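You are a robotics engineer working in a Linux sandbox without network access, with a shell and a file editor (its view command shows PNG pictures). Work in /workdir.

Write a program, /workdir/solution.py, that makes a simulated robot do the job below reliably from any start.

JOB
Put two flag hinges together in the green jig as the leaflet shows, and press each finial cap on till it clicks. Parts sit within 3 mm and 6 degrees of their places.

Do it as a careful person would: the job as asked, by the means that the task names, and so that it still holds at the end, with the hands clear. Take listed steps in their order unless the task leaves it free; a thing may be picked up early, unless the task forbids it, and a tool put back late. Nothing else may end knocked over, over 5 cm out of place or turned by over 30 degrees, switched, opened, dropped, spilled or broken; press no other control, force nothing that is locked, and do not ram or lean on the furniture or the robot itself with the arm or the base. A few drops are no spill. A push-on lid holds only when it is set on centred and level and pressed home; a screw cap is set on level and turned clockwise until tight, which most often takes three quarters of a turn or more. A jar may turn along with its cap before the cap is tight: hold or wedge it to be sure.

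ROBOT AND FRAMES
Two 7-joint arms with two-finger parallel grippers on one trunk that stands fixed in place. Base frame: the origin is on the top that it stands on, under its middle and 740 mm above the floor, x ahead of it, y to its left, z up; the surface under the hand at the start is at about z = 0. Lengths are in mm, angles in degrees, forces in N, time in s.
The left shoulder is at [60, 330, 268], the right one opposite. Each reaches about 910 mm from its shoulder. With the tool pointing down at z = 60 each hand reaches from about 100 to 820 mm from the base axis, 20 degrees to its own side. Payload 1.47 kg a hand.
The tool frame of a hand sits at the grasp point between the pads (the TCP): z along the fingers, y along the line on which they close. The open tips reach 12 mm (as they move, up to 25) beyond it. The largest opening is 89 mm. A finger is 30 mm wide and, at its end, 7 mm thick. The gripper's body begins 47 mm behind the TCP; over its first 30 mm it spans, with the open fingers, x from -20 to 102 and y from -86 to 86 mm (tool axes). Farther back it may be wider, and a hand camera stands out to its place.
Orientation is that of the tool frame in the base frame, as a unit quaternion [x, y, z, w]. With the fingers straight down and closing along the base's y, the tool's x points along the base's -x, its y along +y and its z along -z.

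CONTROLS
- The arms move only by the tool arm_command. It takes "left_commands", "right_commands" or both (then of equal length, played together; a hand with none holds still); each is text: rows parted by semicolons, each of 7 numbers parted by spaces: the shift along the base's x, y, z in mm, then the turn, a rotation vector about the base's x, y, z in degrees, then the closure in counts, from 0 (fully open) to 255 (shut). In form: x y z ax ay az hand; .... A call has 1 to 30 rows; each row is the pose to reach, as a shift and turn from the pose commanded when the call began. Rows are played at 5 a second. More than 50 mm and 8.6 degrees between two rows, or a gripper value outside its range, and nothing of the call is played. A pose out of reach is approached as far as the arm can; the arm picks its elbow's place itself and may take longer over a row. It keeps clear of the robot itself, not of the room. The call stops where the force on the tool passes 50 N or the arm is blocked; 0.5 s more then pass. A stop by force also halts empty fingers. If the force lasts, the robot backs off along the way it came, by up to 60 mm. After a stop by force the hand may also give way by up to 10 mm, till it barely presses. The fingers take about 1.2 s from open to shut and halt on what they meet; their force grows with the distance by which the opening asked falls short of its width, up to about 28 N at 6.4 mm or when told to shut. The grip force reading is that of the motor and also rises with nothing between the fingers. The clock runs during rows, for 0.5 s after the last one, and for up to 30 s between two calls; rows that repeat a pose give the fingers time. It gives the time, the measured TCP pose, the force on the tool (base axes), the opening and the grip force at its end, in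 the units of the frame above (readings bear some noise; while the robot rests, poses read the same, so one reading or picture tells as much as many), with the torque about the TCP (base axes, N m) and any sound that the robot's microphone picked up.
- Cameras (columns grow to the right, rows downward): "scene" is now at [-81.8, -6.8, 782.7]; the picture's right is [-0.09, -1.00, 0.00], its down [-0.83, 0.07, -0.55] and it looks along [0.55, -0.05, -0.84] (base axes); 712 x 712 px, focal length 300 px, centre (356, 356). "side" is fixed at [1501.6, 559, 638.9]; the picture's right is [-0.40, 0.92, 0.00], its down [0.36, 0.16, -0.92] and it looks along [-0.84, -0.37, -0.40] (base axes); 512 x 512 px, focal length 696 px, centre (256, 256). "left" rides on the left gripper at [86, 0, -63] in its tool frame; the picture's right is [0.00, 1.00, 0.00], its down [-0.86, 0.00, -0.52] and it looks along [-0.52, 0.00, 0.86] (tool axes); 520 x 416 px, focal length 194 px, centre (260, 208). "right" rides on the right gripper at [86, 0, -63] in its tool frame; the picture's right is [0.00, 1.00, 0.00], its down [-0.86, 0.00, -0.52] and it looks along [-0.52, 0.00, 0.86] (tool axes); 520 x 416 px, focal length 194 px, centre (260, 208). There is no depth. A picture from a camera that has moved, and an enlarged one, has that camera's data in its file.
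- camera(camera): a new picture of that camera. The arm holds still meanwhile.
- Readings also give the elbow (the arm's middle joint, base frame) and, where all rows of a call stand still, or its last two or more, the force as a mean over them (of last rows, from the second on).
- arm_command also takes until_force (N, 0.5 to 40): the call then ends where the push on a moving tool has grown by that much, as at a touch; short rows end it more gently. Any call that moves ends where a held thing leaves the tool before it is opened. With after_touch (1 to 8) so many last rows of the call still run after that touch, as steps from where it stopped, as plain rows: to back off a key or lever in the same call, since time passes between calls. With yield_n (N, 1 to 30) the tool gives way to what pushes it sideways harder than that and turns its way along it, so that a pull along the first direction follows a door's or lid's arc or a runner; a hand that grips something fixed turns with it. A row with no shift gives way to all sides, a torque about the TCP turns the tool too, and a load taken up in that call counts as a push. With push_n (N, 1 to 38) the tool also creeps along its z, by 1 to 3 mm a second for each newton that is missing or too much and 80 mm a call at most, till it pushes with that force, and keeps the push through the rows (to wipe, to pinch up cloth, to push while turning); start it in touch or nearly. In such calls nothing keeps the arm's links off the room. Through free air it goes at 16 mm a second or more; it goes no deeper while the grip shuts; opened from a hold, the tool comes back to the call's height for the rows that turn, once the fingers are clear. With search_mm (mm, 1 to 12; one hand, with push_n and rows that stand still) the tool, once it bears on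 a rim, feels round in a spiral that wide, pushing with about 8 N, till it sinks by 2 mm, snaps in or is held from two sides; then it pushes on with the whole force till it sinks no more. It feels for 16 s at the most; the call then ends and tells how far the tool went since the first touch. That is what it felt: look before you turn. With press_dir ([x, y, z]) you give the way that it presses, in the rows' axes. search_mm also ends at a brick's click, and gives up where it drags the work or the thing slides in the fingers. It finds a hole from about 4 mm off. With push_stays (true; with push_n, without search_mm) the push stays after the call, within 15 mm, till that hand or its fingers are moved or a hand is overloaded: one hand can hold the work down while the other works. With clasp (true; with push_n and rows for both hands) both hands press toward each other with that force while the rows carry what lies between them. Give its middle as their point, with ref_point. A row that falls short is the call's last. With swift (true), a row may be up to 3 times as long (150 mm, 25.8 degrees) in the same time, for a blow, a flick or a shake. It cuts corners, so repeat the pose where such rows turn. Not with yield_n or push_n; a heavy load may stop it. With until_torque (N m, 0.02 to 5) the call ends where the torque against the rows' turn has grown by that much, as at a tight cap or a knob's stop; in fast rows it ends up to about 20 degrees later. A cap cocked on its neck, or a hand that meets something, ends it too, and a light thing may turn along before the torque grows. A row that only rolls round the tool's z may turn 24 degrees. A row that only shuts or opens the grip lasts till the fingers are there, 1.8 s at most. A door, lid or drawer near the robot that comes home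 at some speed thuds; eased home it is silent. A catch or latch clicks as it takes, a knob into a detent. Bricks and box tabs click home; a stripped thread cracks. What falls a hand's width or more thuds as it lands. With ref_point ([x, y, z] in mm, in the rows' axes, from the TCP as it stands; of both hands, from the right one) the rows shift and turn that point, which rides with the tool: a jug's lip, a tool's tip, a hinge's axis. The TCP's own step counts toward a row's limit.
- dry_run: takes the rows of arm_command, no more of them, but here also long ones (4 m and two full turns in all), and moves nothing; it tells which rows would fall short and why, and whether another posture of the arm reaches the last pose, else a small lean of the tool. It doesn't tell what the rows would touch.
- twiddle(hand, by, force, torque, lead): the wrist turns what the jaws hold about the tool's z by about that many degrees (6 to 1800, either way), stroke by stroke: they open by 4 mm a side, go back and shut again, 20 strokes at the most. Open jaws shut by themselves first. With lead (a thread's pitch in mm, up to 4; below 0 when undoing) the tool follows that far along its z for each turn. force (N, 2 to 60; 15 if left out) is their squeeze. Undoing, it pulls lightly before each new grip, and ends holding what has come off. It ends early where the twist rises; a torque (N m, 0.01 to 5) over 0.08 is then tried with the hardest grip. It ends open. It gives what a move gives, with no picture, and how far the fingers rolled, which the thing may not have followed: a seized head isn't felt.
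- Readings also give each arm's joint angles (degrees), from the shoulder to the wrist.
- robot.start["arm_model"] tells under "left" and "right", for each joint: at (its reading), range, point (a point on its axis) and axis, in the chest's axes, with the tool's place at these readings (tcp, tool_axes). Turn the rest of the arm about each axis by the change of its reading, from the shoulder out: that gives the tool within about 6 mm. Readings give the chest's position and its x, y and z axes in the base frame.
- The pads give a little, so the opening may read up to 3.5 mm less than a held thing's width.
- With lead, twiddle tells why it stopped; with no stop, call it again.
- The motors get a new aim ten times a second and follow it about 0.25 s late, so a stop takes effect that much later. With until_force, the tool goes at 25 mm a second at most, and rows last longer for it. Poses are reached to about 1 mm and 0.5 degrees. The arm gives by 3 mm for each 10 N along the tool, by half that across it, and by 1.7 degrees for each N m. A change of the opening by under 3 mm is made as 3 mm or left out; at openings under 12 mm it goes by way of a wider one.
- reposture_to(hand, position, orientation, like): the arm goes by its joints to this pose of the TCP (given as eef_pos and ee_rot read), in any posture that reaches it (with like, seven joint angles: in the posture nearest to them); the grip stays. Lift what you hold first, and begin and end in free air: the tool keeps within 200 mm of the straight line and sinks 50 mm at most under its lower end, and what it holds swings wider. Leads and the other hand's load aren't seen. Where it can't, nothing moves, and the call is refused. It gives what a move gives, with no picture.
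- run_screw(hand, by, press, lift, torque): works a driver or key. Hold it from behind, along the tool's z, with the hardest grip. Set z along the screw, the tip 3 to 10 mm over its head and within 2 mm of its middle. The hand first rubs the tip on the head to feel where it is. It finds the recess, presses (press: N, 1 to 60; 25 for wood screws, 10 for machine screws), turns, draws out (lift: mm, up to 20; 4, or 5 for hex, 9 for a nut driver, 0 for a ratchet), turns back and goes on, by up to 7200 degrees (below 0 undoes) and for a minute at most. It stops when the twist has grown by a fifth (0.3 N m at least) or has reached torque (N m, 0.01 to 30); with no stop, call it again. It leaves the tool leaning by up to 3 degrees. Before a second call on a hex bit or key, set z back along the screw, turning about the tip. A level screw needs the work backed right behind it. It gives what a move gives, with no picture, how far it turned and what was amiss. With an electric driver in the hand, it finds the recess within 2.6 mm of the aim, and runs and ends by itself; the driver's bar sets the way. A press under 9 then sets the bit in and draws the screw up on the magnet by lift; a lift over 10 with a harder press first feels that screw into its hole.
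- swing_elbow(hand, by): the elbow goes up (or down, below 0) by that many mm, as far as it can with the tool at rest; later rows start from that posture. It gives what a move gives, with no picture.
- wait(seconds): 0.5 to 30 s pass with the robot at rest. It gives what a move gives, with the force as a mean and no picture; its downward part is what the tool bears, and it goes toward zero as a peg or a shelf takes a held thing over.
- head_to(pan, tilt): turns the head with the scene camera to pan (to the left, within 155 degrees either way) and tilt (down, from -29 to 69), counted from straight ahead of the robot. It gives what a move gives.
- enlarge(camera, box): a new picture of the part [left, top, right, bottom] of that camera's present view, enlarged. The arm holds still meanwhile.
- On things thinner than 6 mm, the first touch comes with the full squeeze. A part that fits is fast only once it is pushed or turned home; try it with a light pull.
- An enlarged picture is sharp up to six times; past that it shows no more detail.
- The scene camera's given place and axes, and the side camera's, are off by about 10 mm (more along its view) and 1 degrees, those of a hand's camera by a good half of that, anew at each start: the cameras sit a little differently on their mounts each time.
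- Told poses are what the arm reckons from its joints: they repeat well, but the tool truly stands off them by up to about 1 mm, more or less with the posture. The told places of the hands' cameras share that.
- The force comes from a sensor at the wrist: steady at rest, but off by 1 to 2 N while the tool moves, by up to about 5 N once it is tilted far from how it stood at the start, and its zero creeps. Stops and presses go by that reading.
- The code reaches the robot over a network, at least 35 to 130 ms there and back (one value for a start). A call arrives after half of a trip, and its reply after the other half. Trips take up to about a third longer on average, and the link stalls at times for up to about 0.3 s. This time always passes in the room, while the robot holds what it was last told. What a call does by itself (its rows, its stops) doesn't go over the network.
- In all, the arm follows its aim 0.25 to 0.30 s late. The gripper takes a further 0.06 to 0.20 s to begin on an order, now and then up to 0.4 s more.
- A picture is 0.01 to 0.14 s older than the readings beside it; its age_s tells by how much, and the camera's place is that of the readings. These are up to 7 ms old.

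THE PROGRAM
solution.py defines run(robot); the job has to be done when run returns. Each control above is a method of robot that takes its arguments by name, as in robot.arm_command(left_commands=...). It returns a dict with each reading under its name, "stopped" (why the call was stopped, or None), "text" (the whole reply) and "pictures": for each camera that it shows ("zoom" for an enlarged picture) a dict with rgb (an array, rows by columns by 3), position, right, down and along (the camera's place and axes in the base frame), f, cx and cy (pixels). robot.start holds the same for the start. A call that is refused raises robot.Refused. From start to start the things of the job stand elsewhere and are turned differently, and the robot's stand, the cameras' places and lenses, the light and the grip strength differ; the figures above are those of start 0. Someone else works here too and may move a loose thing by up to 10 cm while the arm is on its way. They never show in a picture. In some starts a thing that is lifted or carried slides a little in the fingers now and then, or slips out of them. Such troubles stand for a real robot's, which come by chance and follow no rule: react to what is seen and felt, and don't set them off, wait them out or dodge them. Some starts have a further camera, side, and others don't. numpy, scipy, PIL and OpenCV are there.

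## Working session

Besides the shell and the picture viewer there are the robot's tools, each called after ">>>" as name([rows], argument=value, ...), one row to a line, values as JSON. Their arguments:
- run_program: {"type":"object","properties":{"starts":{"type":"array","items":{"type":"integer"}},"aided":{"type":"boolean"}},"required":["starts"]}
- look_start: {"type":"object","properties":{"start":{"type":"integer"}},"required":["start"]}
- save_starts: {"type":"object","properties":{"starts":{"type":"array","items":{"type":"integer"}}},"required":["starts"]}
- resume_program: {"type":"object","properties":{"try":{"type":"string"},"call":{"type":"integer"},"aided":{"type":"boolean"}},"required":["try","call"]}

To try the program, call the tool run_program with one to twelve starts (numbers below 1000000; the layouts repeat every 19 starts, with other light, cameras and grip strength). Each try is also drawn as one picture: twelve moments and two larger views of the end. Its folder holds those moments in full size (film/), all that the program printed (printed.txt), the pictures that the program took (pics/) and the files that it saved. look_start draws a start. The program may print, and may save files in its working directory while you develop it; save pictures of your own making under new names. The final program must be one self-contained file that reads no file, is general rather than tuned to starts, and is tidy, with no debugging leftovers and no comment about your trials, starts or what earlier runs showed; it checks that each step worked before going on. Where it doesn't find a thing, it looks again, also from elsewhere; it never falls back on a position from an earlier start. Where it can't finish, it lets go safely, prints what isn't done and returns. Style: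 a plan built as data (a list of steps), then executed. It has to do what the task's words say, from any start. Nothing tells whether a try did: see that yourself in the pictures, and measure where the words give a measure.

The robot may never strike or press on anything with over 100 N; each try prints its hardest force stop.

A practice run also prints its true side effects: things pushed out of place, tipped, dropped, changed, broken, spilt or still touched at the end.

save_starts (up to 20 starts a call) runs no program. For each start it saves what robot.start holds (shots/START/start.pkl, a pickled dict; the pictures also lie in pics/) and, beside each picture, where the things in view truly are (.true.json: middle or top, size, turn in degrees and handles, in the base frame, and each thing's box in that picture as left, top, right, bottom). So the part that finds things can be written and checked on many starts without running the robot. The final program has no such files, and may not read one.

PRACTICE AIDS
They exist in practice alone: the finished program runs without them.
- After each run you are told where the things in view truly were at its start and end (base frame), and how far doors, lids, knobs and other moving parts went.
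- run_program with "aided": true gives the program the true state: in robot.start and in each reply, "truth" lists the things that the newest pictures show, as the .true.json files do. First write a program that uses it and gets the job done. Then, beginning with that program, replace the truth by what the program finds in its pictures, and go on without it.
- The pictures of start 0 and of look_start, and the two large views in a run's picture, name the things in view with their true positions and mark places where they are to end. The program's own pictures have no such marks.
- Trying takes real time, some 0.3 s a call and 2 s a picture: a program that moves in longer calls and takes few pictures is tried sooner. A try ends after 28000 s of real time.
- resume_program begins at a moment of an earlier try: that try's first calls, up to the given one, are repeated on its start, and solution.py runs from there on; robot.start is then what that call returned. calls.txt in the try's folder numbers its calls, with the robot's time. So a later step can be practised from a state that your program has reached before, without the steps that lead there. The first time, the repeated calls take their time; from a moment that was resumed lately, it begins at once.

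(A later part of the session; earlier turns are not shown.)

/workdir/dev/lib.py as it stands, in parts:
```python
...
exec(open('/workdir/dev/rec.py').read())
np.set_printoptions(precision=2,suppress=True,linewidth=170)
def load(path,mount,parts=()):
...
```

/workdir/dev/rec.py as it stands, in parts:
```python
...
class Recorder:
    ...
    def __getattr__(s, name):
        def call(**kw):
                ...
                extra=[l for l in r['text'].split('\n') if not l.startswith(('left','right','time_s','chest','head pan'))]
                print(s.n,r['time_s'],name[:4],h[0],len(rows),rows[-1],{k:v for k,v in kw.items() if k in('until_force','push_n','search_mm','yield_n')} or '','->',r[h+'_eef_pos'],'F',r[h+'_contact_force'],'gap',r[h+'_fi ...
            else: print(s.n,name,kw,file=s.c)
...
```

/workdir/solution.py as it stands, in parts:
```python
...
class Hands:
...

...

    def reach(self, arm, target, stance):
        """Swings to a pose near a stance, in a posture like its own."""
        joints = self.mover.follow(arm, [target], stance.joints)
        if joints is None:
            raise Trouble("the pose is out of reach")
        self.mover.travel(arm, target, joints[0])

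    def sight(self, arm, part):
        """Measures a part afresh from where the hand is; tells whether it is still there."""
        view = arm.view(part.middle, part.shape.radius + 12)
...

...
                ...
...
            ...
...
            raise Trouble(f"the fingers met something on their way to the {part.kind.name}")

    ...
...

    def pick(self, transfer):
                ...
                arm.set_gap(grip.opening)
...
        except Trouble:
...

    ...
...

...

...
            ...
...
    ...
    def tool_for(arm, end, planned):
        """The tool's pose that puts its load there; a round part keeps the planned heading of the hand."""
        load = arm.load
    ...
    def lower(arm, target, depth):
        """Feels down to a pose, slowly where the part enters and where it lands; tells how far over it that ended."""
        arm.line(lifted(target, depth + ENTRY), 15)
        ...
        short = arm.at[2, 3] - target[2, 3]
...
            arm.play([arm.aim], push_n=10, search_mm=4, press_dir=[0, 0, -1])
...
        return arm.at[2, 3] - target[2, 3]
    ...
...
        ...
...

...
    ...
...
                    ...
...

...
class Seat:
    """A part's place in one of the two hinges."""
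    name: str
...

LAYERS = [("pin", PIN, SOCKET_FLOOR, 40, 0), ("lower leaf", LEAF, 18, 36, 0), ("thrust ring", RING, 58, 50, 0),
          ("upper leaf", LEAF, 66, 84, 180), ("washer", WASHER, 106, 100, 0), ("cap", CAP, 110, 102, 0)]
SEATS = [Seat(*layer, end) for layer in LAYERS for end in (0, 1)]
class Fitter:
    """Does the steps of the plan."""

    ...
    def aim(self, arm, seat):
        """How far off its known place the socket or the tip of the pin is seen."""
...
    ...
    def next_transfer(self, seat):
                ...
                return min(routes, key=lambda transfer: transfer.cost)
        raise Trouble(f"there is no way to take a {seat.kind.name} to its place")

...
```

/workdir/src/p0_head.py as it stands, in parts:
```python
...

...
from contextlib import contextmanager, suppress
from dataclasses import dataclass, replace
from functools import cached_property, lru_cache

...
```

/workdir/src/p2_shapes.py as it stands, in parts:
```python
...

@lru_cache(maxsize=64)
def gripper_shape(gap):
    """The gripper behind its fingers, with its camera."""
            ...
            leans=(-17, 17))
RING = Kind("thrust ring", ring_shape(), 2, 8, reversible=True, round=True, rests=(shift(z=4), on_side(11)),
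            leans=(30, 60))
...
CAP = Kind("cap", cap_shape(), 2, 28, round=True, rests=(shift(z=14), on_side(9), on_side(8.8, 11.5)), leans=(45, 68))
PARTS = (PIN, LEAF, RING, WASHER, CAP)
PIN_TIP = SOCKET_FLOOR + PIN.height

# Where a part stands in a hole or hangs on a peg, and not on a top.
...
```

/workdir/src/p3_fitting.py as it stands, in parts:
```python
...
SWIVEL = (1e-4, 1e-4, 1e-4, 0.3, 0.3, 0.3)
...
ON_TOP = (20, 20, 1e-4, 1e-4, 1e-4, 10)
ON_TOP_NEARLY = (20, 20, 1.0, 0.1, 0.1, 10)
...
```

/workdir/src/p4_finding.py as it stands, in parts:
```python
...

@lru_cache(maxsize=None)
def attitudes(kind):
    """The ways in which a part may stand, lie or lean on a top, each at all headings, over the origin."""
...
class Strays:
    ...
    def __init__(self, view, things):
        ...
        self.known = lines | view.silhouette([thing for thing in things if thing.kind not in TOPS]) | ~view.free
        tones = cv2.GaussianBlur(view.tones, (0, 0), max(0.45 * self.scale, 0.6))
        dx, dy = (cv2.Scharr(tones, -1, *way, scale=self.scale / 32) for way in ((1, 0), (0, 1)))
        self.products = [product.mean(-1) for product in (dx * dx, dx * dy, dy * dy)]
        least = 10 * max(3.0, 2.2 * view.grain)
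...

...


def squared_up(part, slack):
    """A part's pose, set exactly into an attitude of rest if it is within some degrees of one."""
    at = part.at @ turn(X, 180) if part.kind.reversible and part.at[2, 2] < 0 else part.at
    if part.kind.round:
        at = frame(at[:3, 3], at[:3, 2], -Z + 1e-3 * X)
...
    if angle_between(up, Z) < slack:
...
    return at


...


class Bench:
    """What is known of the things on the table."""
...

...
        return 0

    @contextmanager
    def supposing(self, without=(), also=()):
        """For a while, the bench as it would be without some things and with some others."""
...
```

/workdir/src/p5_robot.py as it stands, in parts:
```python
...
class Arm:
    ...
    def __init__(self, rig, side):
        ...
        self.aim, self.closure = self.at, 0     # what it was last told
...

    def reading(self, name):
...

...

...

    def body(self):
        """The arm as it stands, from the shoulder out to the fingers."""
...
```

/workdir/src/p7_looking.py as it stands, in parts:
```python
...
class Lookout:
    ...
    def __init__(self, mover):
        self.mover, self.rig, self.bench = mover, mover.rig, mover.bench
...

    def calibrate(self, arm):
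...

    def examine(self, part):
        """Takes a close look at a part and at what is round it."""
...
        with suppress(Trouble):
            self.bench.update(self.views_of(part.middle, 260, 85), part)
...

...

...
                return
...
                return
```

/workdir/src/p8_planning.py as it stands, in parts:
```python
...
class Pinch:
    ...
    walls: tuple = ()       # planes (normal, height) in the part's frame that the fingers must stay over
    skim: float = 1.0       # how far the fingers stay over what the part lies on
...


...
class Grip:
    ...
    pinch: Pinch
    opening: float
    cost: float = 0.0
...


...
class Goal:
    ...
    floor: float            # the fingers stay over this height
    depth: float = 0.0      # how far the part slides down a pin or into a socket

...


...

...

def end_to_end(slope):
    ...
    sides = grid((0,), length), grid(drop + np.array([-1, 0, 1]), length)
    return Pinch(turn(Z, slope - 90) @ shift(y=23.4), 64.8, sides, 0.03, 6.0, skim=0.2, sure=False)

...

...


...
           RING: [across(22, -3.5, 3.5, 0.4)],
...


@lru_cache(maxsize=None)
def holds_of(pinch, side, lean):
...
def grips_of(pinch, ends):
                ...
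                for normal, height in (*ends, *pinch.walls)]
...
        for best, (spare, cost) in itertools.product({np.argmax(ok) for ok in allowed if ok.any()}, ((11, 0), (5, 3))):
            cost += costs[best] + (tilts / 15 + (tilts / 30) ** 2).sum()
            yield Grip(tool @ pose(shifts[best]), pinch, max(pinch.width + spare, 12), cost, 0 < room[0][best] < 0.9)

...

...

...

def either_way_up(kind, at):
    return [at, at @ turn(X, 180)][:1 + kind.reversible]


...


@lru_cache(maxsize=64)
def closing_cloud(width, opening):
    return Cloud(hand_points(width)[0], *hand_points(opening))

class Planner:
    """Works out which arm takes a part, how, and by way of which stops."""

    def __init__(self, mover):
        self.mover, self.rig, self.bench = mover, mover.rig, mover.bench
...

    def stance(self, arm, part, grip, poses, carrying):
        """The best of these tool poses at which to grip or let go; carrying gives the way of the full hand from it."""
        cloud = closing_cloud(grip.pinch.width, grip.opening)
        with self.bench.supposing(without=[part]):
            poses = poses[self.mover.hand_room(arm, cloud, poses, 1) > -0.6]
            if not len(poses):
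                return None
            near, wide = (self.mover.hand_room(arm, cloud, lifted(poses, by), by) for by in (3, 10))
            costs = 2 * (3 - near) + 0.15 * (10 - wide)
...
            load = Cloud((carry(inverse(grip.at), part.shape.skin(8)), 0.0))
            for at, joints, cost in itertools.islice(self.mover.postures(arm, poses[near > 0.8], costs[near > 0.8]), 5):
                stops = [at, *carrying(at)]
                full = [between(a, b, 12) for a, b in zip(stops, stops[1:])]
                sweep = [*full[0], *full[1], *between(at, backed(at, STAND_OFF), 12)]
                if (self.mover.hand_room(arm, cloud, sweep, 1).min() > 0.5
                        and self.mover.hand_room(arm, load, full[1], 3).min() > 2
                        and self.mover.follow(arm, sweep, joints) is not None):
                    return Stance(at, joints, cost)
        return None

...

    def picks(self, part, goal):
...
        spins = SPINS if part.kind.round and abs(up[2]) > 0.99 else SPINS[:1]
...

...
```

```bash
cd /workdir && sed -i 's/axis=1) < 725/axis=1) < 720/' src/p6_motion.py && python3 - <<'E'
p='src/p8_planning.py'; s=open(p).read()
s=s.replace('''    skim: float = 1.0       # how far the fingers stay over what the part lies on
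''','''    skim: float = 1.0       # how far the fingers stay over what the part lies on
    sure: bool = True       # it holds the part truly enough for a seat
''')
s=s.replace('''    opening: float
    cost: float
''','''    opening: float
    cost: float = 0.0
    skims: bool = False     # the fingertips have to feel for the top under the part
''')
s=s.replace("0.03, 4.0, skim=0.2)","0.03, 6.0, skim=0.2, sure=False)")
a=s.index('PINCHES = {'); b=s.index('@lru_cache(maxsize=None)\ndef holds_of')
s=s[:a]+'''def by_ends(kind, points, cost):
    return Pinch(turn(X, 90), kind.height, (points,) * 2, 0.6, cost, sure=False)


PINCHES = {PIN: [across(10, 16, 50, 0.25), across(10, 10, 22, 0.35, cost=4, skim=0.2)],
           LEAF: [by_flag(32, 0), by_flag(54, 3), across(18, 12, 19, 0.6, cost=4), *map(end_to_end, (-7.7, 0, 7.7)),
                  by_ends(LEAF, grid((-7, 7, 14), (-2, 2)), 2)],
           RING: [across(22, -3.5, 3.5, 0.4)],
           WASHER: [across(22, -2, 2, 0.3, skim=0.2)],
           CAP: [across(18, -13.5, -0.5, 0.35), by_ends(CAP, grid((-2, 2), (-2, 2)), 4)]}


'''+s[b:]
s=s.replace('''def across(width, z0, z1, least, cost=0.0):
    return Pinch(np.eye(4), width, (grid((0,), np.linspace(z0, z1, 12)),) * 2, least, cost)''','''def across(width, z0, z1, least, **more):
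    return Pinch(np.eye(4), width, (grid((0,), np.linspace(z0, z1, 12)),) * 2, least, **more)''')
s=s.replace('''        allowed = [(room[0] >= pinch.skim + rise) & (np.min(room[1:], 0) >= 0) for rise in (0, 2.5, 5, 9, 12, 16)]''','''        allowed = [(room[0] >= pinch.skim + rise) & (np.min(room[1:], 0) >= 0) for rise in (-4, 0, 2.5, 5, 9, 12, 16)]''')
s=s.replace("max(pinch.width + spare, 12), cost)","max(pinch.width + spare, 12), cost, 0 < room[0][best] < 0.9)")
s=s.replace('''def way_out(at):
    """From where a part is gripped to where the hand is free to swing."""
    return [lifted(at, 20), backed(lifted(at, 20), STAND_OFF - 20)]''','''def way_out(at, depth):
    """From where a part is gripped, so deep on a pin, to where the hand is free to swing."""
    free = lifted(at, depth + 20)
    return [free, backed(free, STAND_OFF - 20)]''')
a=s.index('class Planner:')
s=s[:a]+'''class Planner:
    """Works out which arm takes a part, how, and by way of which stops."""

    def __init__(self, mover):
        self.mover, self.rig, self.bench = mover, mover.rig, mover.bench
        self.failures = []      # the tool's poses at which gripping or putting down did not work

    def stance(self, arm, part, grip, poses, carrying):
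        """The best of these tool poses at which to grip or let go; carrying gives the way of the full hand from it."""
        cloud = closing_cloud(grip.pinch.width, grip.opening)
        with self.bench.supposing(without=[part]):
            poses = poses[self.mover.hand_room(arm, cloud, poses, 1) > -0.6]
            if not len(poses):
                return None
            near, wide = (self.mover.hand_room(arm, cloud, lifted(poses, by), by) for by in (3, 10))
            costs = 2 * (3 - near) + 0.15 * (10 - wide)
            for failure in self.failures:
                costs += 5 * (np.abs(poses - failure)[:, :3] < [0.2, 0.2, 0.2, 8]).all((1, 2))
            load = Cloud((carry(inverse(grip.at), part.shape.skin(8)), 0.0))
            for at, joints, cost in itertools.islice(self.mover.postures(arm, poses[near > 0.8], costs[near > 0.8]), 5):
                stops = [at, *carrying(at)]
                full = [between(a, b, 12) for a, b in zip(stops, stops[1:])]
                sweep = [*full[0], *full[1], *between(at, backed(at, STAND_OFF), 12)]
                if (self.mover.hand_room(arm, cloud, sweep, 1).min() > 0.5
                        and self.mover.hand_room(arm, load, full[1], 3).min() > 2
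                        and self.mover.follow(arm, sweep, joints) is not None):
                    return Stance(at, joints, cost)
        return None

    def putting(self, arm, part, grip, goal):
        return self.stance(arm, part, grip, goal.poses @ grip.at, lambda at: way_in(at, goal.depth)[::-1])

    def picks(self, part, goal):
        """The grips that suit both a part's attitude and the goal's, the best first, and their stances."""
        up, goal_up, depth = part.at[2, :3], goal.poses[0, 2, :3], self.bench.depth_on_pin(part)
        ends = (up, part.lowest - part.at[2, 3]), (goal_up, goal.floor - goal.poses[0, 2, 3])
        spins = SPINS if part.kind.round and abs(up[2]) > 0.99 else SPINS[:1]
        grips = [grip for pinch in PINCHES[part.kind] if pinch.sure or not goal.depth
                 for grip in grips_of(pinch, ends) if len(spins) == 1 or grip.at[1, 1] > 0]

        @lru_cache(maxsize=None)
        def pick(grip, arm):
            return self.stance(arm, part, grip, part.at @ spins @ grip.at, lambda at: way_out(at, depth))

        return sorted(grips, key=lambda grip: grip.cost), pick

    def arms_for(self, *points):
        return [arm for arm in self.rig.arms
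                if all(np.linalg.norm(point - arm.chain.shoulder) < 930 for point in points)]

    def transfer(self, part, goal, picks):
        """The best way to take a part to a goal in one grip, or None."""
        best, (grips, pick_of) = None, picks
        for grip, arm in itertools.product(grips, self.arms_for(part.middle, goal.poses[0, :3, 3])):
            if best and grip.cost > min(best.cost - 2, best.grip.cost + 6):
                break
            pick = pick_of(grip, arm)
            put = pick and self.putting(arm, part, grip, goal)
            if put:
                hidden = part.kind is LEAF and goal.depth > 0 and inverse(grip.at)[0, 3] < -12
                cost = grip.cost + pick.cost + put.cost + 6 * hidden + (arm not in self.mover.working)
                if not best or cost < best.cost:
                    best = Transfer(arm, part, grip, pick, put, goal, cost)
        return best

    def free_spots(self, part):
        """Places on the table with room to put a part down and take it again, the best first."""
        spots = carry(self.bench.jig.at, grid(np.arange(-420, 421, 30), np.arange(-270, 271, 30), (0,)))
        others = [*self.bench.besides(part), *TRUNK]
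        feet = np.concatenate([carry(thing.at, thing.shape.skin(20)) for thing in others])
        table = cv2.convexHull(feet[feet[:, 2] < 3, :2].astype(np.float32))
        beyond = np.array([-cv2.pointPolygonTest(table, tuple(spot[:2]), True) for spot in spots])
        room = np.min([thing.clearance(spots + z * Z) for thing in others for z in (8, 90)], 0)
        reach = np.abs([np.linalg.norm((spots - arm.chain.shoulder)[:, :2], axis=1) - 450 for arm in self.rig.arms])
        way = sum(np.linalg.norm(spots - thing.middle, axis=1) for thing in (part, self.bench.jig))
        costs = (np.maximum(130 - room, 0) / 15 + np.maximum(beyond, 0) / 12 + reach.min(0) / 100
                 + np.minimum(reach.max(0), 300) / 150 + way / 300)
        spots = spots[np.argsort(costs)][room[np.argsort(costs)] > 55]
        for _ in range(6):
            if len(spots):
                yield spots[0]
                spots = spots[np.linalg.norm(spots - spots[0], axis=1) > 110]

    def stops(self, part):
        """Transfers that set a part down on free spots."""
        for rest in stable_rests(part.kind):
            picks = self.picks(part, Goal(rest[None], 0.2))
            headings = [SPINS] if part.kind.round and abs(rest[2, 2]) > 0.99 else [SPINS[i::12] for i in (0, 6, 3, 9)]
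            for spot, spins in itertools.product(self.free_spots(part), headings):
                transfer = self.transfer(part, Goal(pose(spot) @ spins @ rest, 0.2), picks)
                if transfer:
                    yield transfer

    def route(self, part, goal, hops):
        """The first transfer of a route of so many that takes a part to its goal, or None."""
        if hops == 1:
            goals = [replace(goal, poses=poses) for poses in either_way_up(part.kind, goal.poses)]
            transfers = filter(None, [self.transfer(part, one, self.picks(part, one)) for one in goals])
            return min(transfers, key=lambda transfer: transfer.cost, default=None)
        for first in itertools.islice(self.stops(part), 12):
            moved = part.placed(squared_up(part.placed(first.end), 1))
            with self.bench.supposing(without=[part], also=[moved]):
                if self.route(moved, goal, hops - 1):
                    return first
        return None
'''
s=s.replace('''@lru_cache(maxsize=64)
def closing_cloud''','''def either_way_up(kind, at):
    return [at, at @ turn(X, 180)][:1 + kind.reversible]


def stable_rests(kind):
    """The attitudes in which a part is put down, with its middle over the origin."""
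    rests = kind.rests[1:2] if kind in (PIN, CAP) else kind.rests if kind is LEAF else kind.rests[:1]
    return [pose(-Thing(kind, at).middle * [1, 1, 0]) @ at for rest in rests for at in either_way_up(kind, rest)]


@lru_cache(maxsize=64)
def closing_cloud''')
open(p,'w').write(s)

p='src/p4_finding.py'; s=open(p).read()
s=s.replace('''    @contextmanager
    def supposing''','''    def depth_on_pin(self, part):
        """How far down a pin in the jig a part is; 0 if it is on none."""
        for pin in self.mounted.values():
            if pin.kind is PIN and np.linalg.norm((part.at - pin.at)[:2, 3]) < 5:
                return max(PIN_TIP - part.lowest, 0)
        return 0

    @contextmanager
    def supposing''')
open(p,'w').write(s)
p='src/p2_shapes.py'; s=open(p).read()
s=s.replace("PARTS = (PIN, LEAF, RING, WASHER, CAP)\n","PARTS = (PIN, LEAF, RING, WASHER, CAP)\nPIN_TIP = SOCKET_FLOOR + PIN.height\n")
open(p,'w').write(s)
p='src/p0_head.py'; s=open(p).read()
s=s.replace("import dataclass","import dataclass, replace")
open(p,'w').write(s)

p='src/p7_looking.py'; s=open(p).read()
s=s.replace('''        self.mover, self.rig, self.bench = mover, mover.rig, mover.bench
''','''        self.mover, self.rig, self.bench = mover, mover.rig, mover.bench
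        self.examined = set()
''')
a=s.index('    def examine')
s=s[:a]+'''    def examine(self, part):
        """Takes a close look at a part and at what is round it."""
        self.examined.add(part)
        with suppress(Trouble):
            self.bench.update(self.views_of(part.middle, 260, 85), part)
        log("examined", desc(part), part in self.bench.things)

    def doubtful(self):
        """The parts that were not made out well from afar."""
        def plain(part):
            return np.allclose(squared_up(part, 0), squared_up(part, 180), atol=0.01) and part.score > 2 * PART_SEEN

        return [part for part in self.bench.loose(*PARTS) if part.score and not plain(part) and part not in self.examined]

    def take_stock(self, kinds, middle):
        """Makes sure of where the parts of these kinds are, searching outward from a point for those that are not known."""
        for _ in range(3):
            self.search(kinds, middle)
            if self.bench.missing(kinds):
                return
            for part in sorted(self.doubtful(), key=lambda part: -part.shape.radius):
                if part in self.bench.things:
                    self.examine(part)
            if not self.bench.missing(kinds):
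                return
'''
open(p,'w').write(s)
E
cat > src/p9_handling.py <<'E'


# ---------------------------------------------------------------- handling parts

TOUCH = 5.0             # N: the push at which a feeling move ends
HOME = 3.5              # a part that is felt to land no higher than this over its goal is there


class Hands:
    """Picks parts up, puts them down and presses on them."""

    def __init__(self, planner):
        self.planner, self.mover, self.bench = planner, planner.mover, planner.bench
        self.unseen = set()     # the parts that a hand on its way to them did not see

    def reach(self, arm, target, stance):
        """Swings to a pose near a stance, in a posture like its own."""
        joints = self.mover.follow(arm, [target], stance.joints)
        if joints is None:
            raise Trouble("the pose is out of reach")
        self.mover.travel(arm, target, joints[0])

    def sight(self, arm, part):
        """Measures a part afresh from where the hand is; tells whether it is still there."""
        view = arm.view(part.middle, part.shape.radius + 12)
        steep = angle_between(view.eye - part.middle, Z) < 50 and not is_leaning(part)
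        freedom = ACROSS if not steep else SLIDING if part.kind.round and abs(part.at[2, 2]) > 0.99 else ON_TOP
        seen = fit_closely(view, part, freedom, self.bench.besides(part))
        log("sight", seen.middle - part.middle, rotation_vector(part.at, seen.at), "%.2f" % seen.score)
        if seen.score < 0.45 or seen.offset_from(part) > 6:
            return False
        part.at = seen.at
        return True

    def approach(self, transfer):
        """Brings the open fingers round a part, with two looks at it on the way."""
        arm, part = transfer.arm, transfer.part
        tool = inverse(part.at) @ transfer.pick.at
        for back, step in ((40, 20), (5, 5)):
            if not self.sight(arm, part) and part not in self.unseen:
                self.unseen.add(part)
                raise Trouble(f"the {part.kind.name} is not seen where it was")
            stopped = arm.line(backed(part.at @ tool, back), step, until_force=TOUCH)
            if stopped:
                break
        self.unseen.discard(part)
        if not stopped:
            arm.line(part.at @ tool, 1.5, until_force=TOUCH)
        log("at grip", six(inverse(part.at @ tool) @ arm.at))
        if distance(arm.at, part.at @ tool) > 3:
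            self.planner.failures.append(transfer.pick.at)
            raise Trouble(f"the fingers met something on their way to the {part.kind.name}")

    @staticmethod
    def skim(arm, grip):
        """Feels for the top under the open fingers, and takes the height at which they will close just over it."""
        planned = arm.aim
        growth = (finger_reach(grip.pinch.width) - finger_reach(grip.opening)) * -planned[2, 2]
        touched = arm.line(lifted(planned, -growth - 3.5), 0.8, until_force=3)
        log("skim", bool(touched), arm.at[2, 3] + growth - planned[2, 3], arm.reading("contact_force"))
        arm.line(lifted(planned, arm.at[2, 3] + growth + 0.3 - planned[2, 3]) if touched else planned)

    def pick(self, transfer):
        arm, part, grip = transfer.arm, transfer.part, transfer.grip
        start = backed(transfer.pick.at, STAND_OFF)
        arm.set_gap(grip.opening)
        self.reach(arm, start, transfer.pick)
        try:
            self.approach(transfer)
            if grip.skims:
                self.skim(arm, grip)
            arm.set_gap(0)
            if not arm.spans(grip.pinch.width):
                self.planner.failures.append(transfer.pick.at)
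                arm.set_gap(grip.opening)
                raise Trouble(f"the fingers did not close on the {part.kind.name}")
        except Trouble:
            arm.line(start, 15)
            raise
        arm.load, arm.grip = part.placed(inverse(grip.at)), grip
        free, away = way_out(arm.aim, self.bench.depth_on_pin(part))
        self.bench.things.remove(part)
        arm.play(between(arm.aim, free, 6) + between(free, away, 20))
        self.check_hold(arm)

    @staticmethod
    def check_hold(arm):
        if not arm.holds():
            raise Trouble(f"the {arm.load.kind.name} has slipped out of the fingers")

    def measure_load(self, arm):
        """Sees how the part sits in the fingers; tells whether it has slid in them."""
        self.check_hold(arm)
        load, width = arm.load, arm.grip.pinch.width
        hand = [obstacle(gripper_shape(round(width))), *(obstacle(FINGER, at) for at in finger_frames(width))]
        view = arm.in_hand(arm.view(carry(arm.at, load.middle), load.shape.radius + 14), hand)
        seen, slid = fit_closely(view, load, ACROSS), fit_closely(view, load, IN_FINGERS)
        log("load", seen.middle - load.middle, rotation_vector(load.at, seen.at), "%.2f" % seen.score, "| loose", slid.middle - load.middle, rotation_vector(load.at, slid.at), "%.2f" % slid.score, "gap", arm.gap)
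        steady = seen.offset_from(load) < 1.8 and seen.score > max(0.6, slid.score - 0.15)
        if not steady:
            pads, down = (finger_reach(width) - 7) * Z, -arm.at[2, :3] * [1, 0, 1]
            guesses = [load.placed(pose(pads + slide * down) @ turn(Y, angle) @ pose(-pads) @ load.at)
                       for slide, angle in grid((0, 5, 10), (-36, -24, -12, 0, 12, 24, 36))]
            seen = max([seen, *(fit_closely(view, guess, IN_FINGERS) for guess in guesses)],
                       key=lambda guess: guess.score - 0.005 * guess.offset_from(load))
            log("SLID", seen.middle - load.middle, rotation_vector(load.at, seen.at), "%.2f" % seen.score)
        if seen.score < 0.35:
            return False
        arm.load = seen
        return seen.offset_from(load) > 2.5

    def hover(self, arm, goal, stance):
        """Brings the load before its goal; gives the stance from which it goes there as it now sits in the fingers."""
        end = stance.at @ arm.load.at
        self.reach(arm, way_in(stance.at, goal.depth)[0], stance)
        if self.measure_load(arm):
            stance = self.planner.putting(arm, arm.load, replace(arm.grip, at=inverse(arm.load.at)), goal)
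            if not stance:
                raise Trouble(f"the {arm.load.kind.name} has slid too far in the fingers")
            end = stance.at @ arm.load.at
            self.reach(arm, way_in(stance.at, goal.depth)[0], stance)
            self.measure_load(arm)
        return stance, end

    @staticmethod
    def tool_for(arm, end, planned):
        """The tool's pose that puts its load there; a round part keeps the planned heading of the hand."""
        load = arm.load
        if not load.kind.round or abs(load.at[1, 2]) > 0.7:
            return end @ inverse(load.at)
        held = frame(load.at[:3, 3], load.at[:3, 2], Y)
        return frame(end[:3, 3], end[:3, 2], planned[:3, 1]) @ inverse(held)

    @staticmethod
    def lower(arm, target, depth):
        """Feels down to a pose, slowly where the part enters and where it lands; tells how far over it that ended."""
        arm.line(lifted(target, depth + ENTRY), 15)
        heights = [depth + ENTRY, depth + 3, max(depth - 4, 2.5), 2.5, -5]
        arm.play([at for top, end, step in zip(heights, heights[1:], (4, 1.2, 5, 1.0)) if top > end
                  for at in between(lifted(target, top), lifted(target, end), step)], until_force=TOUCH)
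        short = arm.at[2, 3] - target[2, 3]
        log("lowered %.1f of %.0f" % (short, depth), arm.reading("contact_force"))
        if short > HOME and arm.holds() and depth and (arm.load.kind is PIN or short < depth - 5):
            arm.play([arm.aim], push_n=10, search_mm=4, press_dir=[0, 0, -1])
            log("SEARCHED", arm.at[:3, 3] - target[:3, 3])
        return arm.at[2, 3] - target[2, 3]

    @staticmethod
    def let_go(arm):
        arm.set_gap(arm.grip.opening)
        arm.load = None
        near = backed(arm.aim, 24)
        arm.play(between(arm.aim, near, 8) + between(near, backed(arm.aim, STAND_OFF), 20))

    def put(self, arm, goal, stance, aim=None):
        """Takes the load to its goal and lets go of it; aim tells by sight how far off the goal is. Gives the part."""
        kind = arm.load.kind
        for _ in range(3):
            stance, end = self.hover(arm, goal, stance)
            end = goal.nearest(end)
            end = pose(aim(arm)) @ end if aim else end
            target = self.tool_for(arm, end, stance.at)
            short = self.lower(arm, target, goal.depth)
            threaded = kind is not PIN and short < goal.depth - 5
            if abs(short) < HOME + (not goal.depth) or threaded or not arm.holds():
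                self.let_go(arm)
                return Thing(kind, end)
            arm.line(way_in(target, goal.depth)[1], 6)
            arm.line(way_in(stance.at, goal.depth)[0], 15)
        self.planner.failures.append(stance.at)
        raise Trouble(f"the {kind.name} does not come to rest where it should")

    def put_by(self, arm, goal, stance):
        """Puts the load down on the table."""
        part = self.put(arm, goal, stance)
        part.at = squared_up(part, 1)
        self.bench.things.append(part)
        return part

    def set_down(self, arm):
        """Puts the load down wherever it can, as it would rest or else as it is held."""
        held = arm.load.placed(arm.at @ arm.load.at)
        as_held = pose(-held.middle * [1, 1, 0] - held.lowest * Z) @ held.at
        rests = [at for rest in held.kind.rests for at in either_way_up(held.kind, rest)]
        for rest, height, spot in itertools.product([*rests, as_held], (0, 4, 10), self.planner.free_spots(held)):
            goal, grip = Goal(pose(spot + height * Z) @ SPINS @ rest, 0), replace(arm.grip, at=inverse(arm.load.at))
            if angle_between((rest @ grip.at)[:3, 2], -Z) < MOST_TILT:
                stance = self.planner.putting(arm, held, grip, goal)
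                if stance:
                    return self.put_by(arm, goal, stance)
        raise Trouble(f"there is no room to put the {held.kind.name} down")
E
python3 - <<'E'
p='/workdir/src/p5_robot.py'; s=open(p).read()
s=s.replace('''        self.load = None        # the part in its fingers, in the tool frame
''','''        self.load, self.grip = None, None       # the part in its fingers, in the tool frame, and how it took it
''')
s=s.replace('''    def body(self):''','''    def spans(self, width):
        return max(width - 4.5, 1.4) < self.gap < width + 2.5

    def holds(self):
        return self.load is not None and self.gap > max(1.4, 0.4 * self.grip.pinch.width)

    def body(self):''')
open(p,'w').write(s)
p='/workdir/src/p8_planning.py'; s=open(p).read()
s=s.replace('''    depth: float = 0.0      # how far the part slides down a pin or into a socket
''','''    depth: float = 0.0      # how far the part slides down a pin or into a socket

    def nearest(self, at):
        return self.poses[np.argmax(self.poses[:, :3, :3].reshape(-1, 9) @ at[:3, :3].ravel())]
''')
open(p,'w').write(s)
p='/workdir/src/p3_fitting.py'; s=open(p).read()
s=s.replace("ON_TOP = (20","SLIDING = (20, 20, 1e-4, 1e-4, 1e-4, 1e-4)\nON_TOP = (20")
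open(p,'w').write(s)
p='/workdir/src/p4_finding.py'; s=open(p).read()
a=s.index('def squared_up'); b=s.index('class Bench')
s=s[:a]+'''def up_at_rest(part):
    """The direction that would point up if a part lay in the nearest attitude of rest."""
    ups = [part.at[:3, :3] @ (rest[2, :3] * [1, flip, flip])
           for rest, flip in itertools.product(part.kind.rests, (1, -1)[:1 + part.kind.reversible])]
    return max(ups, key=lambda up: up[2])


def squared_up(part, slack):
    """A part's pose, set exactly into an attitude of rest if it is within some degrees of one."""
    at = part.at @ turn(X, 180) if part.kind.reversible and part.at[2, 2] < 0 else part.at
    if part.kind.round:
        at = frame(at[:3, 3], at[:3, 2], -Z + 1e-3 * X)
    up = up_at_rest(part.placed(at))
    if angle_between(up, Z) < slack:
        return pose(part.middle) @ turn(np.cross(up, Z), angle_between(up, Z)) @ pose(-part.middle) @ at
    return at


def is_leaning(part):
    return angle_between(up_at_rest(part.placed(squared_up(part, 0))), Z) > 3


'''+s[b:]
open(p,'w').write(s)
p='/workdir/src/p7_looking.py'; s=open(p).read()
a=s.index('        def plain(part)'); b=s.index('    def take_stock')
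s=s[:a]+'''        return [part for part in self.bench.loose(*PARTS)
                if part not in self.examined and (0 < part.score < 2 * PART_SEEN or is_leaning(part))]

'''+s[b:]
open(p,'w').write(s)
E
cat > src/pz_job.py <<'E'


# ---------------------------------------------------------------- the job

EASY = 14.0             # the cost of a transfer under which no better one is looked for


@dataclass(frozen=True)
class Seat:
    """A part's place in one of the two hinges."""
    name: str
    kind: Kind
    bottom: float           # the height of its underside
    floor: float            # the fingers stay over this height
    flag: float             # degrees from pointing outward
    end: int                # 0 or 1: at which end of the jig

    def at(self, jig):
        height = self.bottom + self.kind.height / 2
        return jig.at @ turn(Z, 180 * self.end) @ shift(SOCKET_X, 0, height) @ turn(Z, self.flag)

    def goal(self, jig):
        poses = self.at(jig) @ (SPINS if self.kind.round else SPINS[:1])
        return Goal(poses, self.floor, (JIG_TOP if self.kind is PIN else PIN_TIP) - self.bottom)


LAYERS = [("pin", PIN, SOCKET_FLOOR, 40, 0), ("lower leaf", LEAF, 18, 36, 0), ("thrust ring", RING, 58, 50, 0),
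          ("upper leaf", LEAF, 66, 84, 180), ("washer", WASHER, 106, 100, 0), ("cap", CAP, 110, 102, 0)]
SEATS = [Seat(*layer, end) for layer in LAYERS for end in (0, 1)]


class Fitter:
    """Does the steps of the plan."""

    def __init__(self, robot):
        self.rig, self.bench = Rig(robot), Bench()
        self.mover = Mover(self.rig, self.bench)
        self.lookout, self.planner = Lookout(self.mover), Planner(self.mover)
        self.hands = Hands(self.planner)

    def aim(self, arm, seat):
        """How far off its known place the socket or the tip of the pin is seen."""
        place = seat.at(self.bench.jig)[:3, 3]
        if seat.kind is PIN:
            mark, point = self.bench.jig, place * [1, 1, 0] + JIG_TOP * Z
        else:
            mark = self.bench.mounted[SEATS[seat.end]]
            point = carry(mark.at, (PIN.height / 2 - 4) * Z)
        view = arm.view(point, 24)
        view.robot_parts.append(arm.load.placed(arm.at @ arm.load.at))
        seen = fit_closely(view, mark, ACROSS_ONLY, self.bench.besides(mark))
        log("aim", seen.middle - mark.middle, "%.2f" % seen.score)
        return (carry(seen.at @ inverse(mark.at), point) - place) * [1, 1, 0]

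    def next_transfer(self, seat):
        goal = seat.goal(self.bench.jig)
        parts = sorted(self.bench.loose(seat.kind), key=lambda part: distance(part.at, goal.poses[0]))
        for hops in (1, 2, 3):
            routes = []
            for part in parts:
                if all(route.cost > EASY for route in routes):
                    routes += filter(None, [self.planner.route(part, goal, hops)])
            if routes:
                return min(routes, key=lambda transfer: transfer.cost)
        raise Trouble(f"there is no way to take a {seat.kind.name} to its place")

    def mount(self, seat):
        while seat not in self.bench.mounted:
            transfer = self.next_transfer(seat)
            log_transfer(transfer)
            self.hands.pick(transfer)
            if transfer.goal.depth:
                part = self.hands.put(transfer.arm, transfer.goal, transfer.put, lambda arm: self.aim(arm, seat))
                seen = fit_closely(transfer.arm.view(part.middle, part.shape.radius + 12), part, ACROSS, self.bench.things)
                log("check", seen.middle - part.middle, rotation_vector(part.at, seen.at), "%.2f" % seen.score)
                self.bench.things.append(part)
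                self.bench.mounted[seat] = part
            else:
                self.hands.put_by(transfer.arm, transfer.goal, transfer.put)
E
cat > dev/t_job.py <<'E'
def main(robot):
    F=fitter(robot,('012_start0',64)); b=F.bench
    F.lookout.take_stock(PARTS,b.jig.middle); save_state(F)
    for seat in SEATS[:10]:
        if seat in b.mounted: continue
        print('==',seat.name,seat.end,F.rig.readings['time_s'])
        F.mount(seat); save_state(F)
run=recorded(main)
E
sed -i "s/^np.set_printoptions(precision=2/np.set_printoptions(precision=1/" dev/rec.py; dev/build.sh dev/t_job.py; python3 dev/e_plan.py 0 2>&1 | cut -c14-170
```

```text
2280 solution.py
right pin [283.6 169.1  59.5] tilt 0 s0.0 w 10 21 hold [ 0.    0.   40.95] tilts 0 0 cost 5.0 to [433.  25.  64.] cpu 1
right pin [235.  156.3  59.5] tilt 0 s0.0 w 10 21 hold [ 0.    0.   40.95] tilts 0 0 cost 4.9 to [569.  25.  64.] cpu 2
left leaf [523.6 -70.7  20.1] tilt 0 s10.0 w 3 14 hold [27.06  0.   33.24] tilts 15 15 cost 7.2 to [433.  25.  38.] cpu 4
left leaf [656.4  60.4  26.7] tilt 13 s7.5 w 3 14 hold [-30.29   0.    29.42] tilts 6 -8 cost 10.5 to [569.  25.  38.] cpu 7
left thrust ring [387.5 -70.9   4.1] tilt 0 s12.4 w 22 33 hold [-3.    0.   22.06] tilts 0 0 cost 5.5 to [433.  25.  62.] cpu 8
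left thrust ring [ 512.6 -115.8   10.9] tilt 90 s6.6 w 22 33 hold [ 2.    0.   22.31] tilts 30 -60 cost 17.6 to [569.  25.  62.] cpu 10
right leaf [682. -26.  32.] tilt 0 s8.8 w 3 14 hold [32.    0.   26.59] tilts 0 0 cost 4.6 to [433.  25.  86.] cpu 10
right leaf [766.4 -14.4  39.8] tilt 11 s8.2 w 3 14 hold [21.21  0.   41.86] tilts 19 30 cost 9.4 to [569.  25.  86.] cpu 11
right washer [184.6 142.8  28. ] tilt 1 s0.0 w 22 33 hold [-2.    0.   20.81] tilts 7 7 cost 7.4 to [433.  25. 108.] cpu 15
right washer [138.1 130.7  28. ] tilt 1 s0.0 w 22 33 hold [ 1.    0.   20.56] tilts -7 -8 cost 7.2 to [569.  25. 108.] cpu 19
left cap [377.5 122.3   8.7] tilt 90 s9.4 w 18 29 hold [-9.95  0.   17.9 ] tilts 45 -45 cost 18.8 to [433.  25. 124.] cpu 23
right cap [257.4 -93.1   8.7] tilt 90 s12.3 w 18 29 hold [-9.95  0.   17.9 ] tilts 45 -45 cost 20.2 to [569.  25. 124.] cpu 25
```

>>> resume_program(try="012_start0", call=64, aided=true)

```text
start 0: the program ran to its end; ended at 526 s after 146 calls; force stops 0; side effects: none; picture: runs/017_start0/film.png
truly, at the start (base frame, mm): headed hinge pin middle [283.0, 168.0, 60.0], turned -165.0 degrees; flag leaf middle [656.0, 60.0, 27.0], turned -14.0 degrees; flag leaf middle [769.0, -13.0, 32.0], turned -130.0 degrees; red thrust ring middle [512.0, -117.0, 11.0], turned 130.0 degrees; brass washer middle [185.0, 143.0, 28.0], turned -165.0 degrees; headed hinge pin middle [235.0, 156.0, 60.0], turned -165.0 degrees; flag leaf middle [682.0, -26.0, 32.0], turned 124.0 degrees; flag leaf middle [524.0, -72.0, 20.0], turned 121.0 degrees; red thrust ring middle [387.0, -71.0, 4.0], turned 33.0 degrees; brass washer middle [138.0, 130.0, 28.0], turned -165.0 degrees; black finial cap middle [257.0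, -93.0, 9.0], turned -39.0 degrees; black finial cap middle [377.0, 122.0, 9.0], turned 154.0 degrees; flag hinge pair leaflet middle [587.0, -265.0, 133.0], turned -169.0 degrees; wooden pin board middle [222.0, 116.0, 17.0], turned -165.0 degrees
truly, at the end (base frame, mm): headed hinge pin middle [432.0, 25.0, 64.0], turned -171.0 degrees; flag leaf middle [656.0, 60.0, 27.0], turned -14.0 degrees; flag leaf middle [456.0, 25.0, 86.0], turned 0.0 degrees; red thrust ring middle [569.0, 24.0, 62.0], turned -163.0 degrees; brass washer middle [185.0, 143.0, 28.0], turned -165.0 degrees; headed hinge pin middle [568.0, 25.0, 64.0], turned 180.0 degrees; flag leaf middle [592.0, 25.0, 38.0], turned 0.0 degrees; flag leaf middle [409.0, 25.0, 38.0], turned 180.0 degrees; red thrust ring middle [433.0, 25.0, 62.0], turned 91.0 degrees; brass washer middle [138.0, 130.0, 28.0], turned -165.0 degrees; black finial cap middle [257.0, -93.0, 9.0], turned -39.0 degrees; black finial cap middle [377.0, 122.0, 9.0], turned 154.0 degrees; wooden leaf board middle [780.0, 25.0, 13.0], turned 180.0 degrees; flag hinge pair leaflet middle [587.0, -265.0, 133.0], turned -169.0 degrees
```

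```bash
cd /workdir && cat runs/017_start0/out.txt | grep -v "at grip" | sed 's/  */ /g' | cut -c1-170
```

```text
 68 examined leaf [768.8 -13.8 32. ] tilt 0 s9.5 True
 72 examined leaf [661.5 34.2 17.8] tilt 90 s10.7 True
== pin 0 248.6
 72 transfer left pin [283.6 169.1 59.5] tilt 0 s0.0 w 10 21 hold [ 0. 0. 41.] tilts -0 0 cost 3.8 to [433. 25. 64.] cpu 41
 75 sight [-0.1 -0.5 -0. ] [-0. 0. 0.] 0.77
 77 sight [ 0.4 0.2 -0. ] [-0. 0. 0.] 0.77
 83 load [-0.3 0.2 -0.2] [-0.1 0.1 0.2] 0.83 | loose [-1.1 0.2 0.6] [-0.1 0.6 0. ] 0.84 gap 10.0
 84 aim [ 0.4 0.1 -0.1] 0.82
 86 lowered 7.7 of 9 [ 0. -0.5 -0.5]
 87 SEARCHED [ 0. -1. -1.]
 90 check [-0. -0.3 -0.1] [ 0.1 0.1 -0.1] 0.71
== pin 1 307.8
 90 transfer left pin [235. 156.3 59.5] tilt 0 s0.0 w 10 21 hold [ 4.3 0. 40.9] tilts -8 -8 cost 4.6 to [569. 25. 64.] cpu 42
 93 sight [ 0.5 -0.6 -0. ] [-0. 0. 0.] 0.86
 95 sight [ 0. 0.2 -0. ] [-0. 0. 0.] 0.87
 102 load [-0.7 0.1 -0.6] [-0.1 -0.3 0.1] 0.86 | loose [-2.4 0.1 1. ] [-0.1 1. 0. ] 0.86 gap 10.0
 103 aim [ 0.2 0. -0. ] 0.82
 105 lowered 0.0 of 9 [-0.2 -0.5 0.1]
 108 check [ 0.4 0.1 -0.1] [ 0. 0.1 -0.1] 0.78
== lower leaf 0 334.0
 108 transfer left leaf [523.6 -70.7 20.1] tilt 0 s10.0 w 3 14 hold [27.1 0. 33.2] tilts 15 15 cost 6.1 to [433. 25. 38.] cpu 44
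 111 sight [ 0.7 -2. -0. ] [-0. 0. 1.4] 0.71
 113 sight [ 0.1 0.3 -0. ] [0. 0. 0.] 0.70
 119 load [-0.5 0.2 -0.4] [ 0.2 -0.2 -0.6] 0.77 | loose [-1.1 0.2 0.6] [ 0.2 -0. -0.6] 0.80 gap 2.8
 120 aim [-0.1 0.1 0. ] 0.82
 123 lowered 0.5 of 101 [0.3 0.1 0.2]
 126 check [ 0. 0.1 -0. ] [-0.2 -0. -0.3] 0.96
== lower leaf 1 363.9
 126 transfer left leaf [681.7 -25.9 32. ] tilt 0 s11.1 w 3 14 hold [-30.3 0. 29.4] tilts -8 -8 cost 10.3 to [569. 25. 38.] cpu 50
 129 sight [ 0.1 0.1 -0. ] [ 0. -0. 0.] 0.81
 131 sight [-1.4 1.6 -0. ] [ 0. 0. -0.1] 0.82
 137 load [-0.8 -0.1 -0.8] [-0.1 -0.1 0.1] 0.72 | loose [ 1.4 -0.1 -3.4] [-0.1 7.2 0. ] 0.69 gap 2.8
 138 aim [ 0.5 0.4 -0.4] 0.95
 141 lowered 1.5 of 101 [-0.1 -0.5 1.3]
 144 check [ 0.2 -0.6 -0.1] [-0. -0. 0.1] 0.92
== thrust ring 0 399.6
 144 transfer left thrust ring [387.5 -70.9 4.1] tilt 0 s12.4 w 22 33 hold [-3. 0. 22.1] tilts 0 0 cost 4.0 to [433. 25. 62.] cpu 51
 149 sight [ 0.4 -0.4 -0. ] [-0. -0. 0.] 0.64
 151 sight [ 0.1 0.2 -0. ] [-0. -0. 0.] 0.66
 157 load [-0.2 0. -0.2] [ 0.3 0.3 -0.2] 0.74 | loose [-1.1 0. 0.7] [ 0.1 -0.2 -0. ] 0.74 gap 21.2
 158 aim [ 0.3 0.7 -0.3] 0.68
 160 lowered 0.6 of 61 [-0.4 -0.3 0.7]
 163 check [ 0.2 0.1 -0.1] [0.5 0.1 1.1] 0.66
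== thrust ring 1 428.6
 163 transfer left thrust ring [ 512.6 -115.8 10.9] tilt 90 s6.6 w 22 33 hold [ 2. 0. 22.3] tilts 30 -60 cost 18.5 to [569. 25. 62.] cpu 55
 166 sight [-0.6 -0.3 -0. ] [ 0. -0. -0.6] 0.66
 168 sight [-0. -0.5 -0. ] [-0. 0. 0.1] 0.62
 175 load [-0.4 0. -0.4] [-0. 0. 0.] 0.67 | loose [-1. 0. 0.1] [ 0. 0.3 -0. ] 0.68 gap 22.0
 176 aim [-0. 0.1 -1.1] 0.78
 178 lowered -0.2 of 61 [-1.5 -0.9 1.2]
 181 check [ 0.4 0.2 -0.8] [-0.1 0.1 0. ] 0.75
== upper leaf 0 460.5
 181 transfer right leaf [768.8 -13.8 32. ] tilt 0 s9.5 w 3 14 hold [27.1 0. 33.2] tilts 15 15 cost 8.5 to [433. 25. 86.] cpu 56
 188 sight [-0.3 -0. -0. ] [-0. 0. 0.3] 0.66
 190 sight [ 0.4 0.1 -0. ] [-0. 0. 0.] 0.74
 196 load [ 0.2 -0.1 0.2] [ 0.1 -0.2 -0.2] 0.88 | loose [ 0. -0.1 0.5] [ 0.1 -0.1 -0.3] 0.88 gap 2.8
 197 aim [-0. -0.2 0. ] 0.74
 199 lowered 0.3 of 53 [0. 0.3 0.2]
 202 check [-0.2 0. -0. ] [ 0.1 -0.1 0.1] 0.88
== upper leaf 1 499.3
 202 transfer left leaf [736.7 -27.8 22.1] tilt 78 s5.7 w 64.8 75.8 hold [-0.5 23.4 18.4] tilts 41 -38 cost 19.3 to [524. 205. 20.] cpu 68
 209 sight [-2. -0.5 0. ] [-0. -0. -0.1] 0.11
Traceback (most recent call last):
 File "solution.py", line 2235, in run
 try: main(Recorder(robot))
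 ~~~~^^^^^^^^^^^^^^^^^
 File "solution.py", line 2279, in main
 F.mount(seat); save_state(F)
 ~~~~~~~^^^^^^
 File "solution.py", line 2194, in mount
 self.hands.pick(transfer)
 ~~~~~~~~~~~~~~~^^^^^^^^^^
 File "solution.py", line 2001, in pick
 self.approach(transfer)
 ~~~~~~~~~~~~~^^^^^^^^^^
 File "solution.py", line 1974, in approach
 raise Trouble(f"the {part.kind.name} is not seen where it was")
<run_path>.Trouble: the leaf is not seen where it was

wall 423 cpu 69
```

```bash
cd /workdir && cat >> dev/lib.py <<'E'
def at_state(run,n,want=None,state_run=None):
    "Fitter in a saved state, and the run's views on its mounts"
    d=f'/workdir/runs/{run}'; rig,V=views_of(d,want); F=Fitter(rig.robot); load_state(F,f'/workdir/runs/{state_run or run}/state_{n}.pkl')
    for a,b in zip(rig.arms,F.rig.arms): a.mount.error=b.mount.error
    return F,V
def draw_strays(v,things,extra=()):
    S=Strays(v,things); im=draw(v,[*things,*extra]); im[S.edges]=(255,255,0); return im
E
cat > /tmp/b.py <<'E'
exec(open('/workdir/dev/lib.py').read())
F,V=at_state('017_start0',72,range(65,73))
for t in F.bench.things: print(desc(t))
T=[t for t in F.bench.things if not(t.kind is LEAF and t.at[2,2]<.5)]
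sheet([draw_strays(v,T) for v in V.values()],2)
E
python3 /tmp/b.py
```

```text
jig [500.6  24.8  41. ] tilt 0 s0.6
leaflet [ 587.7 -264.   132.7] tilt 0 s0.9
pin board [222.5 116.5  16.5] tilt 0 s0.8
leaf board [779.8  24.4  13. ] tilt 0 s0.6
leaf [523.6 -70.7  20.1] tilt 0 s10.0
thrust ring [ 512.6 -115.8   10.9] tilt 90 s6.6
thrust ring [387.5 -70.9   4.1] tilt 0 s12.4
cap [257.4 -93.1   8.7] tilt 90 s12.3
pin [283.6 169.1  59.5] tilt 0 s0.0
pin [235.  156.3  59.5] tilt 0 s0.0
washer [184.6 142.8  28. ] tilt 1 s0.0
washer [138.1 130.7  28. ] tilt 1 s0.0
cap [377.5 122.3   8.7] tilt 90 s9.4
leaf [768.8 -13.8  32. ] tilt 0 s9.5
leaf [681.7 -25.9  32. ] tilt 0 s11.1
leaf [736.7 -27.8  22.1] tilt 78 s5.7
leaf [661.5  34.2  17.8] tilt 90 s10.7
cap [629.9  66.6  27.5] tilt 49 s6.4
leaf [712.5  58.2  17.8] tilt 90 s4.3
```

View /workdir/dev/v.png

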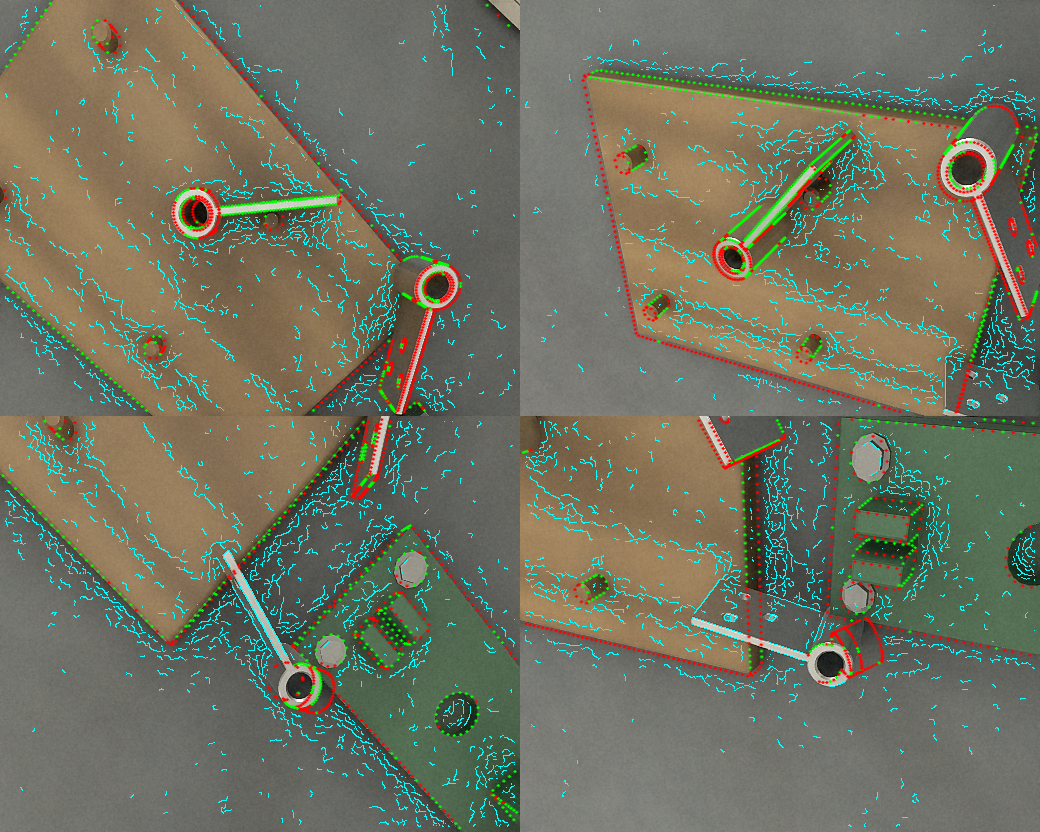

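```bash
cd /workdir && python3 - <<'E'
p='src/p4_finding.py'; s=open(p).read()
s=s.replace('''        tones = cv2.GaussianBlur(view.tones, (0, 0), max(0.45 * self.scale, 0.6))
        dx, dy = (cv2.Scharr(tones, -1, *way, scale=self.scale / 32) for way in ((1, 0), (0, 1)))
''','''        sharp = cv2.GaussianBlur(view.tones, (0, 0), 0.6) - 0.7 * cv2.GaussianBlur(view.tones, (0, 0), 6)
        dx, dy = (cv2.Scharr(sharp, -1, *way, scale=0.04) for way in ((1, 0), (0, 1)))
''')
open(p,'w').write(s)
p='src/p7_looking.py'; s=open(p).read()
s=s.replace("self.views_of(part.middle, 260, 85)","self.views_of(part.middle, 290, 125)")
open(p,'w').write(s)
E
cat > /tmp/b.py <<'E'
exec(open('/workdir/dev/lib.py').read())
F,V=at_state('017_start0',64,range(65,73),'012_start0'); b=F.bench
V=[v.shrunk(125/85) for v in V.values()]
L=lambda p:min(b.all(LEAF),key=lambda t:np.linalg.norm(t.middle[:2]-p))
b.update(V[:2],L((769,-13))); b.update(V[2:],L((656,60)))
for t in b.all(LEAF,CAP,RING): print(desc(t))
print(time.process_time())
T=b.all(*FIXTURES)
sheet([cv2.resize(draw_strays(v,T,b.all(LEAF,CAP)),None,fx=1.3,fy=1.3) for v in V],2)
E
python3 /tmp/b.py
```

```text
leaf [523.6 -70.7  20.1] tilt 0 s10.0
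thrust ring [ 512.6 -115.8   10.9] tilt 90 s6.6
thrust ring [387.5 -70.9   4.1] tilt 0 s12.4
cap [257.4 -93.1   8.7] tilt 90 s12.3
cap [377.5 122.3   8.7] tilt 90 s9.4
leaf [769.  -13.5  32. ] tilt 0 s8.5
leaf [681.7 -25.9  32. ] tilt 0 s9.7
leaf [657.   60.4  26.9] tilt 14 s8.7
8.633471253
```

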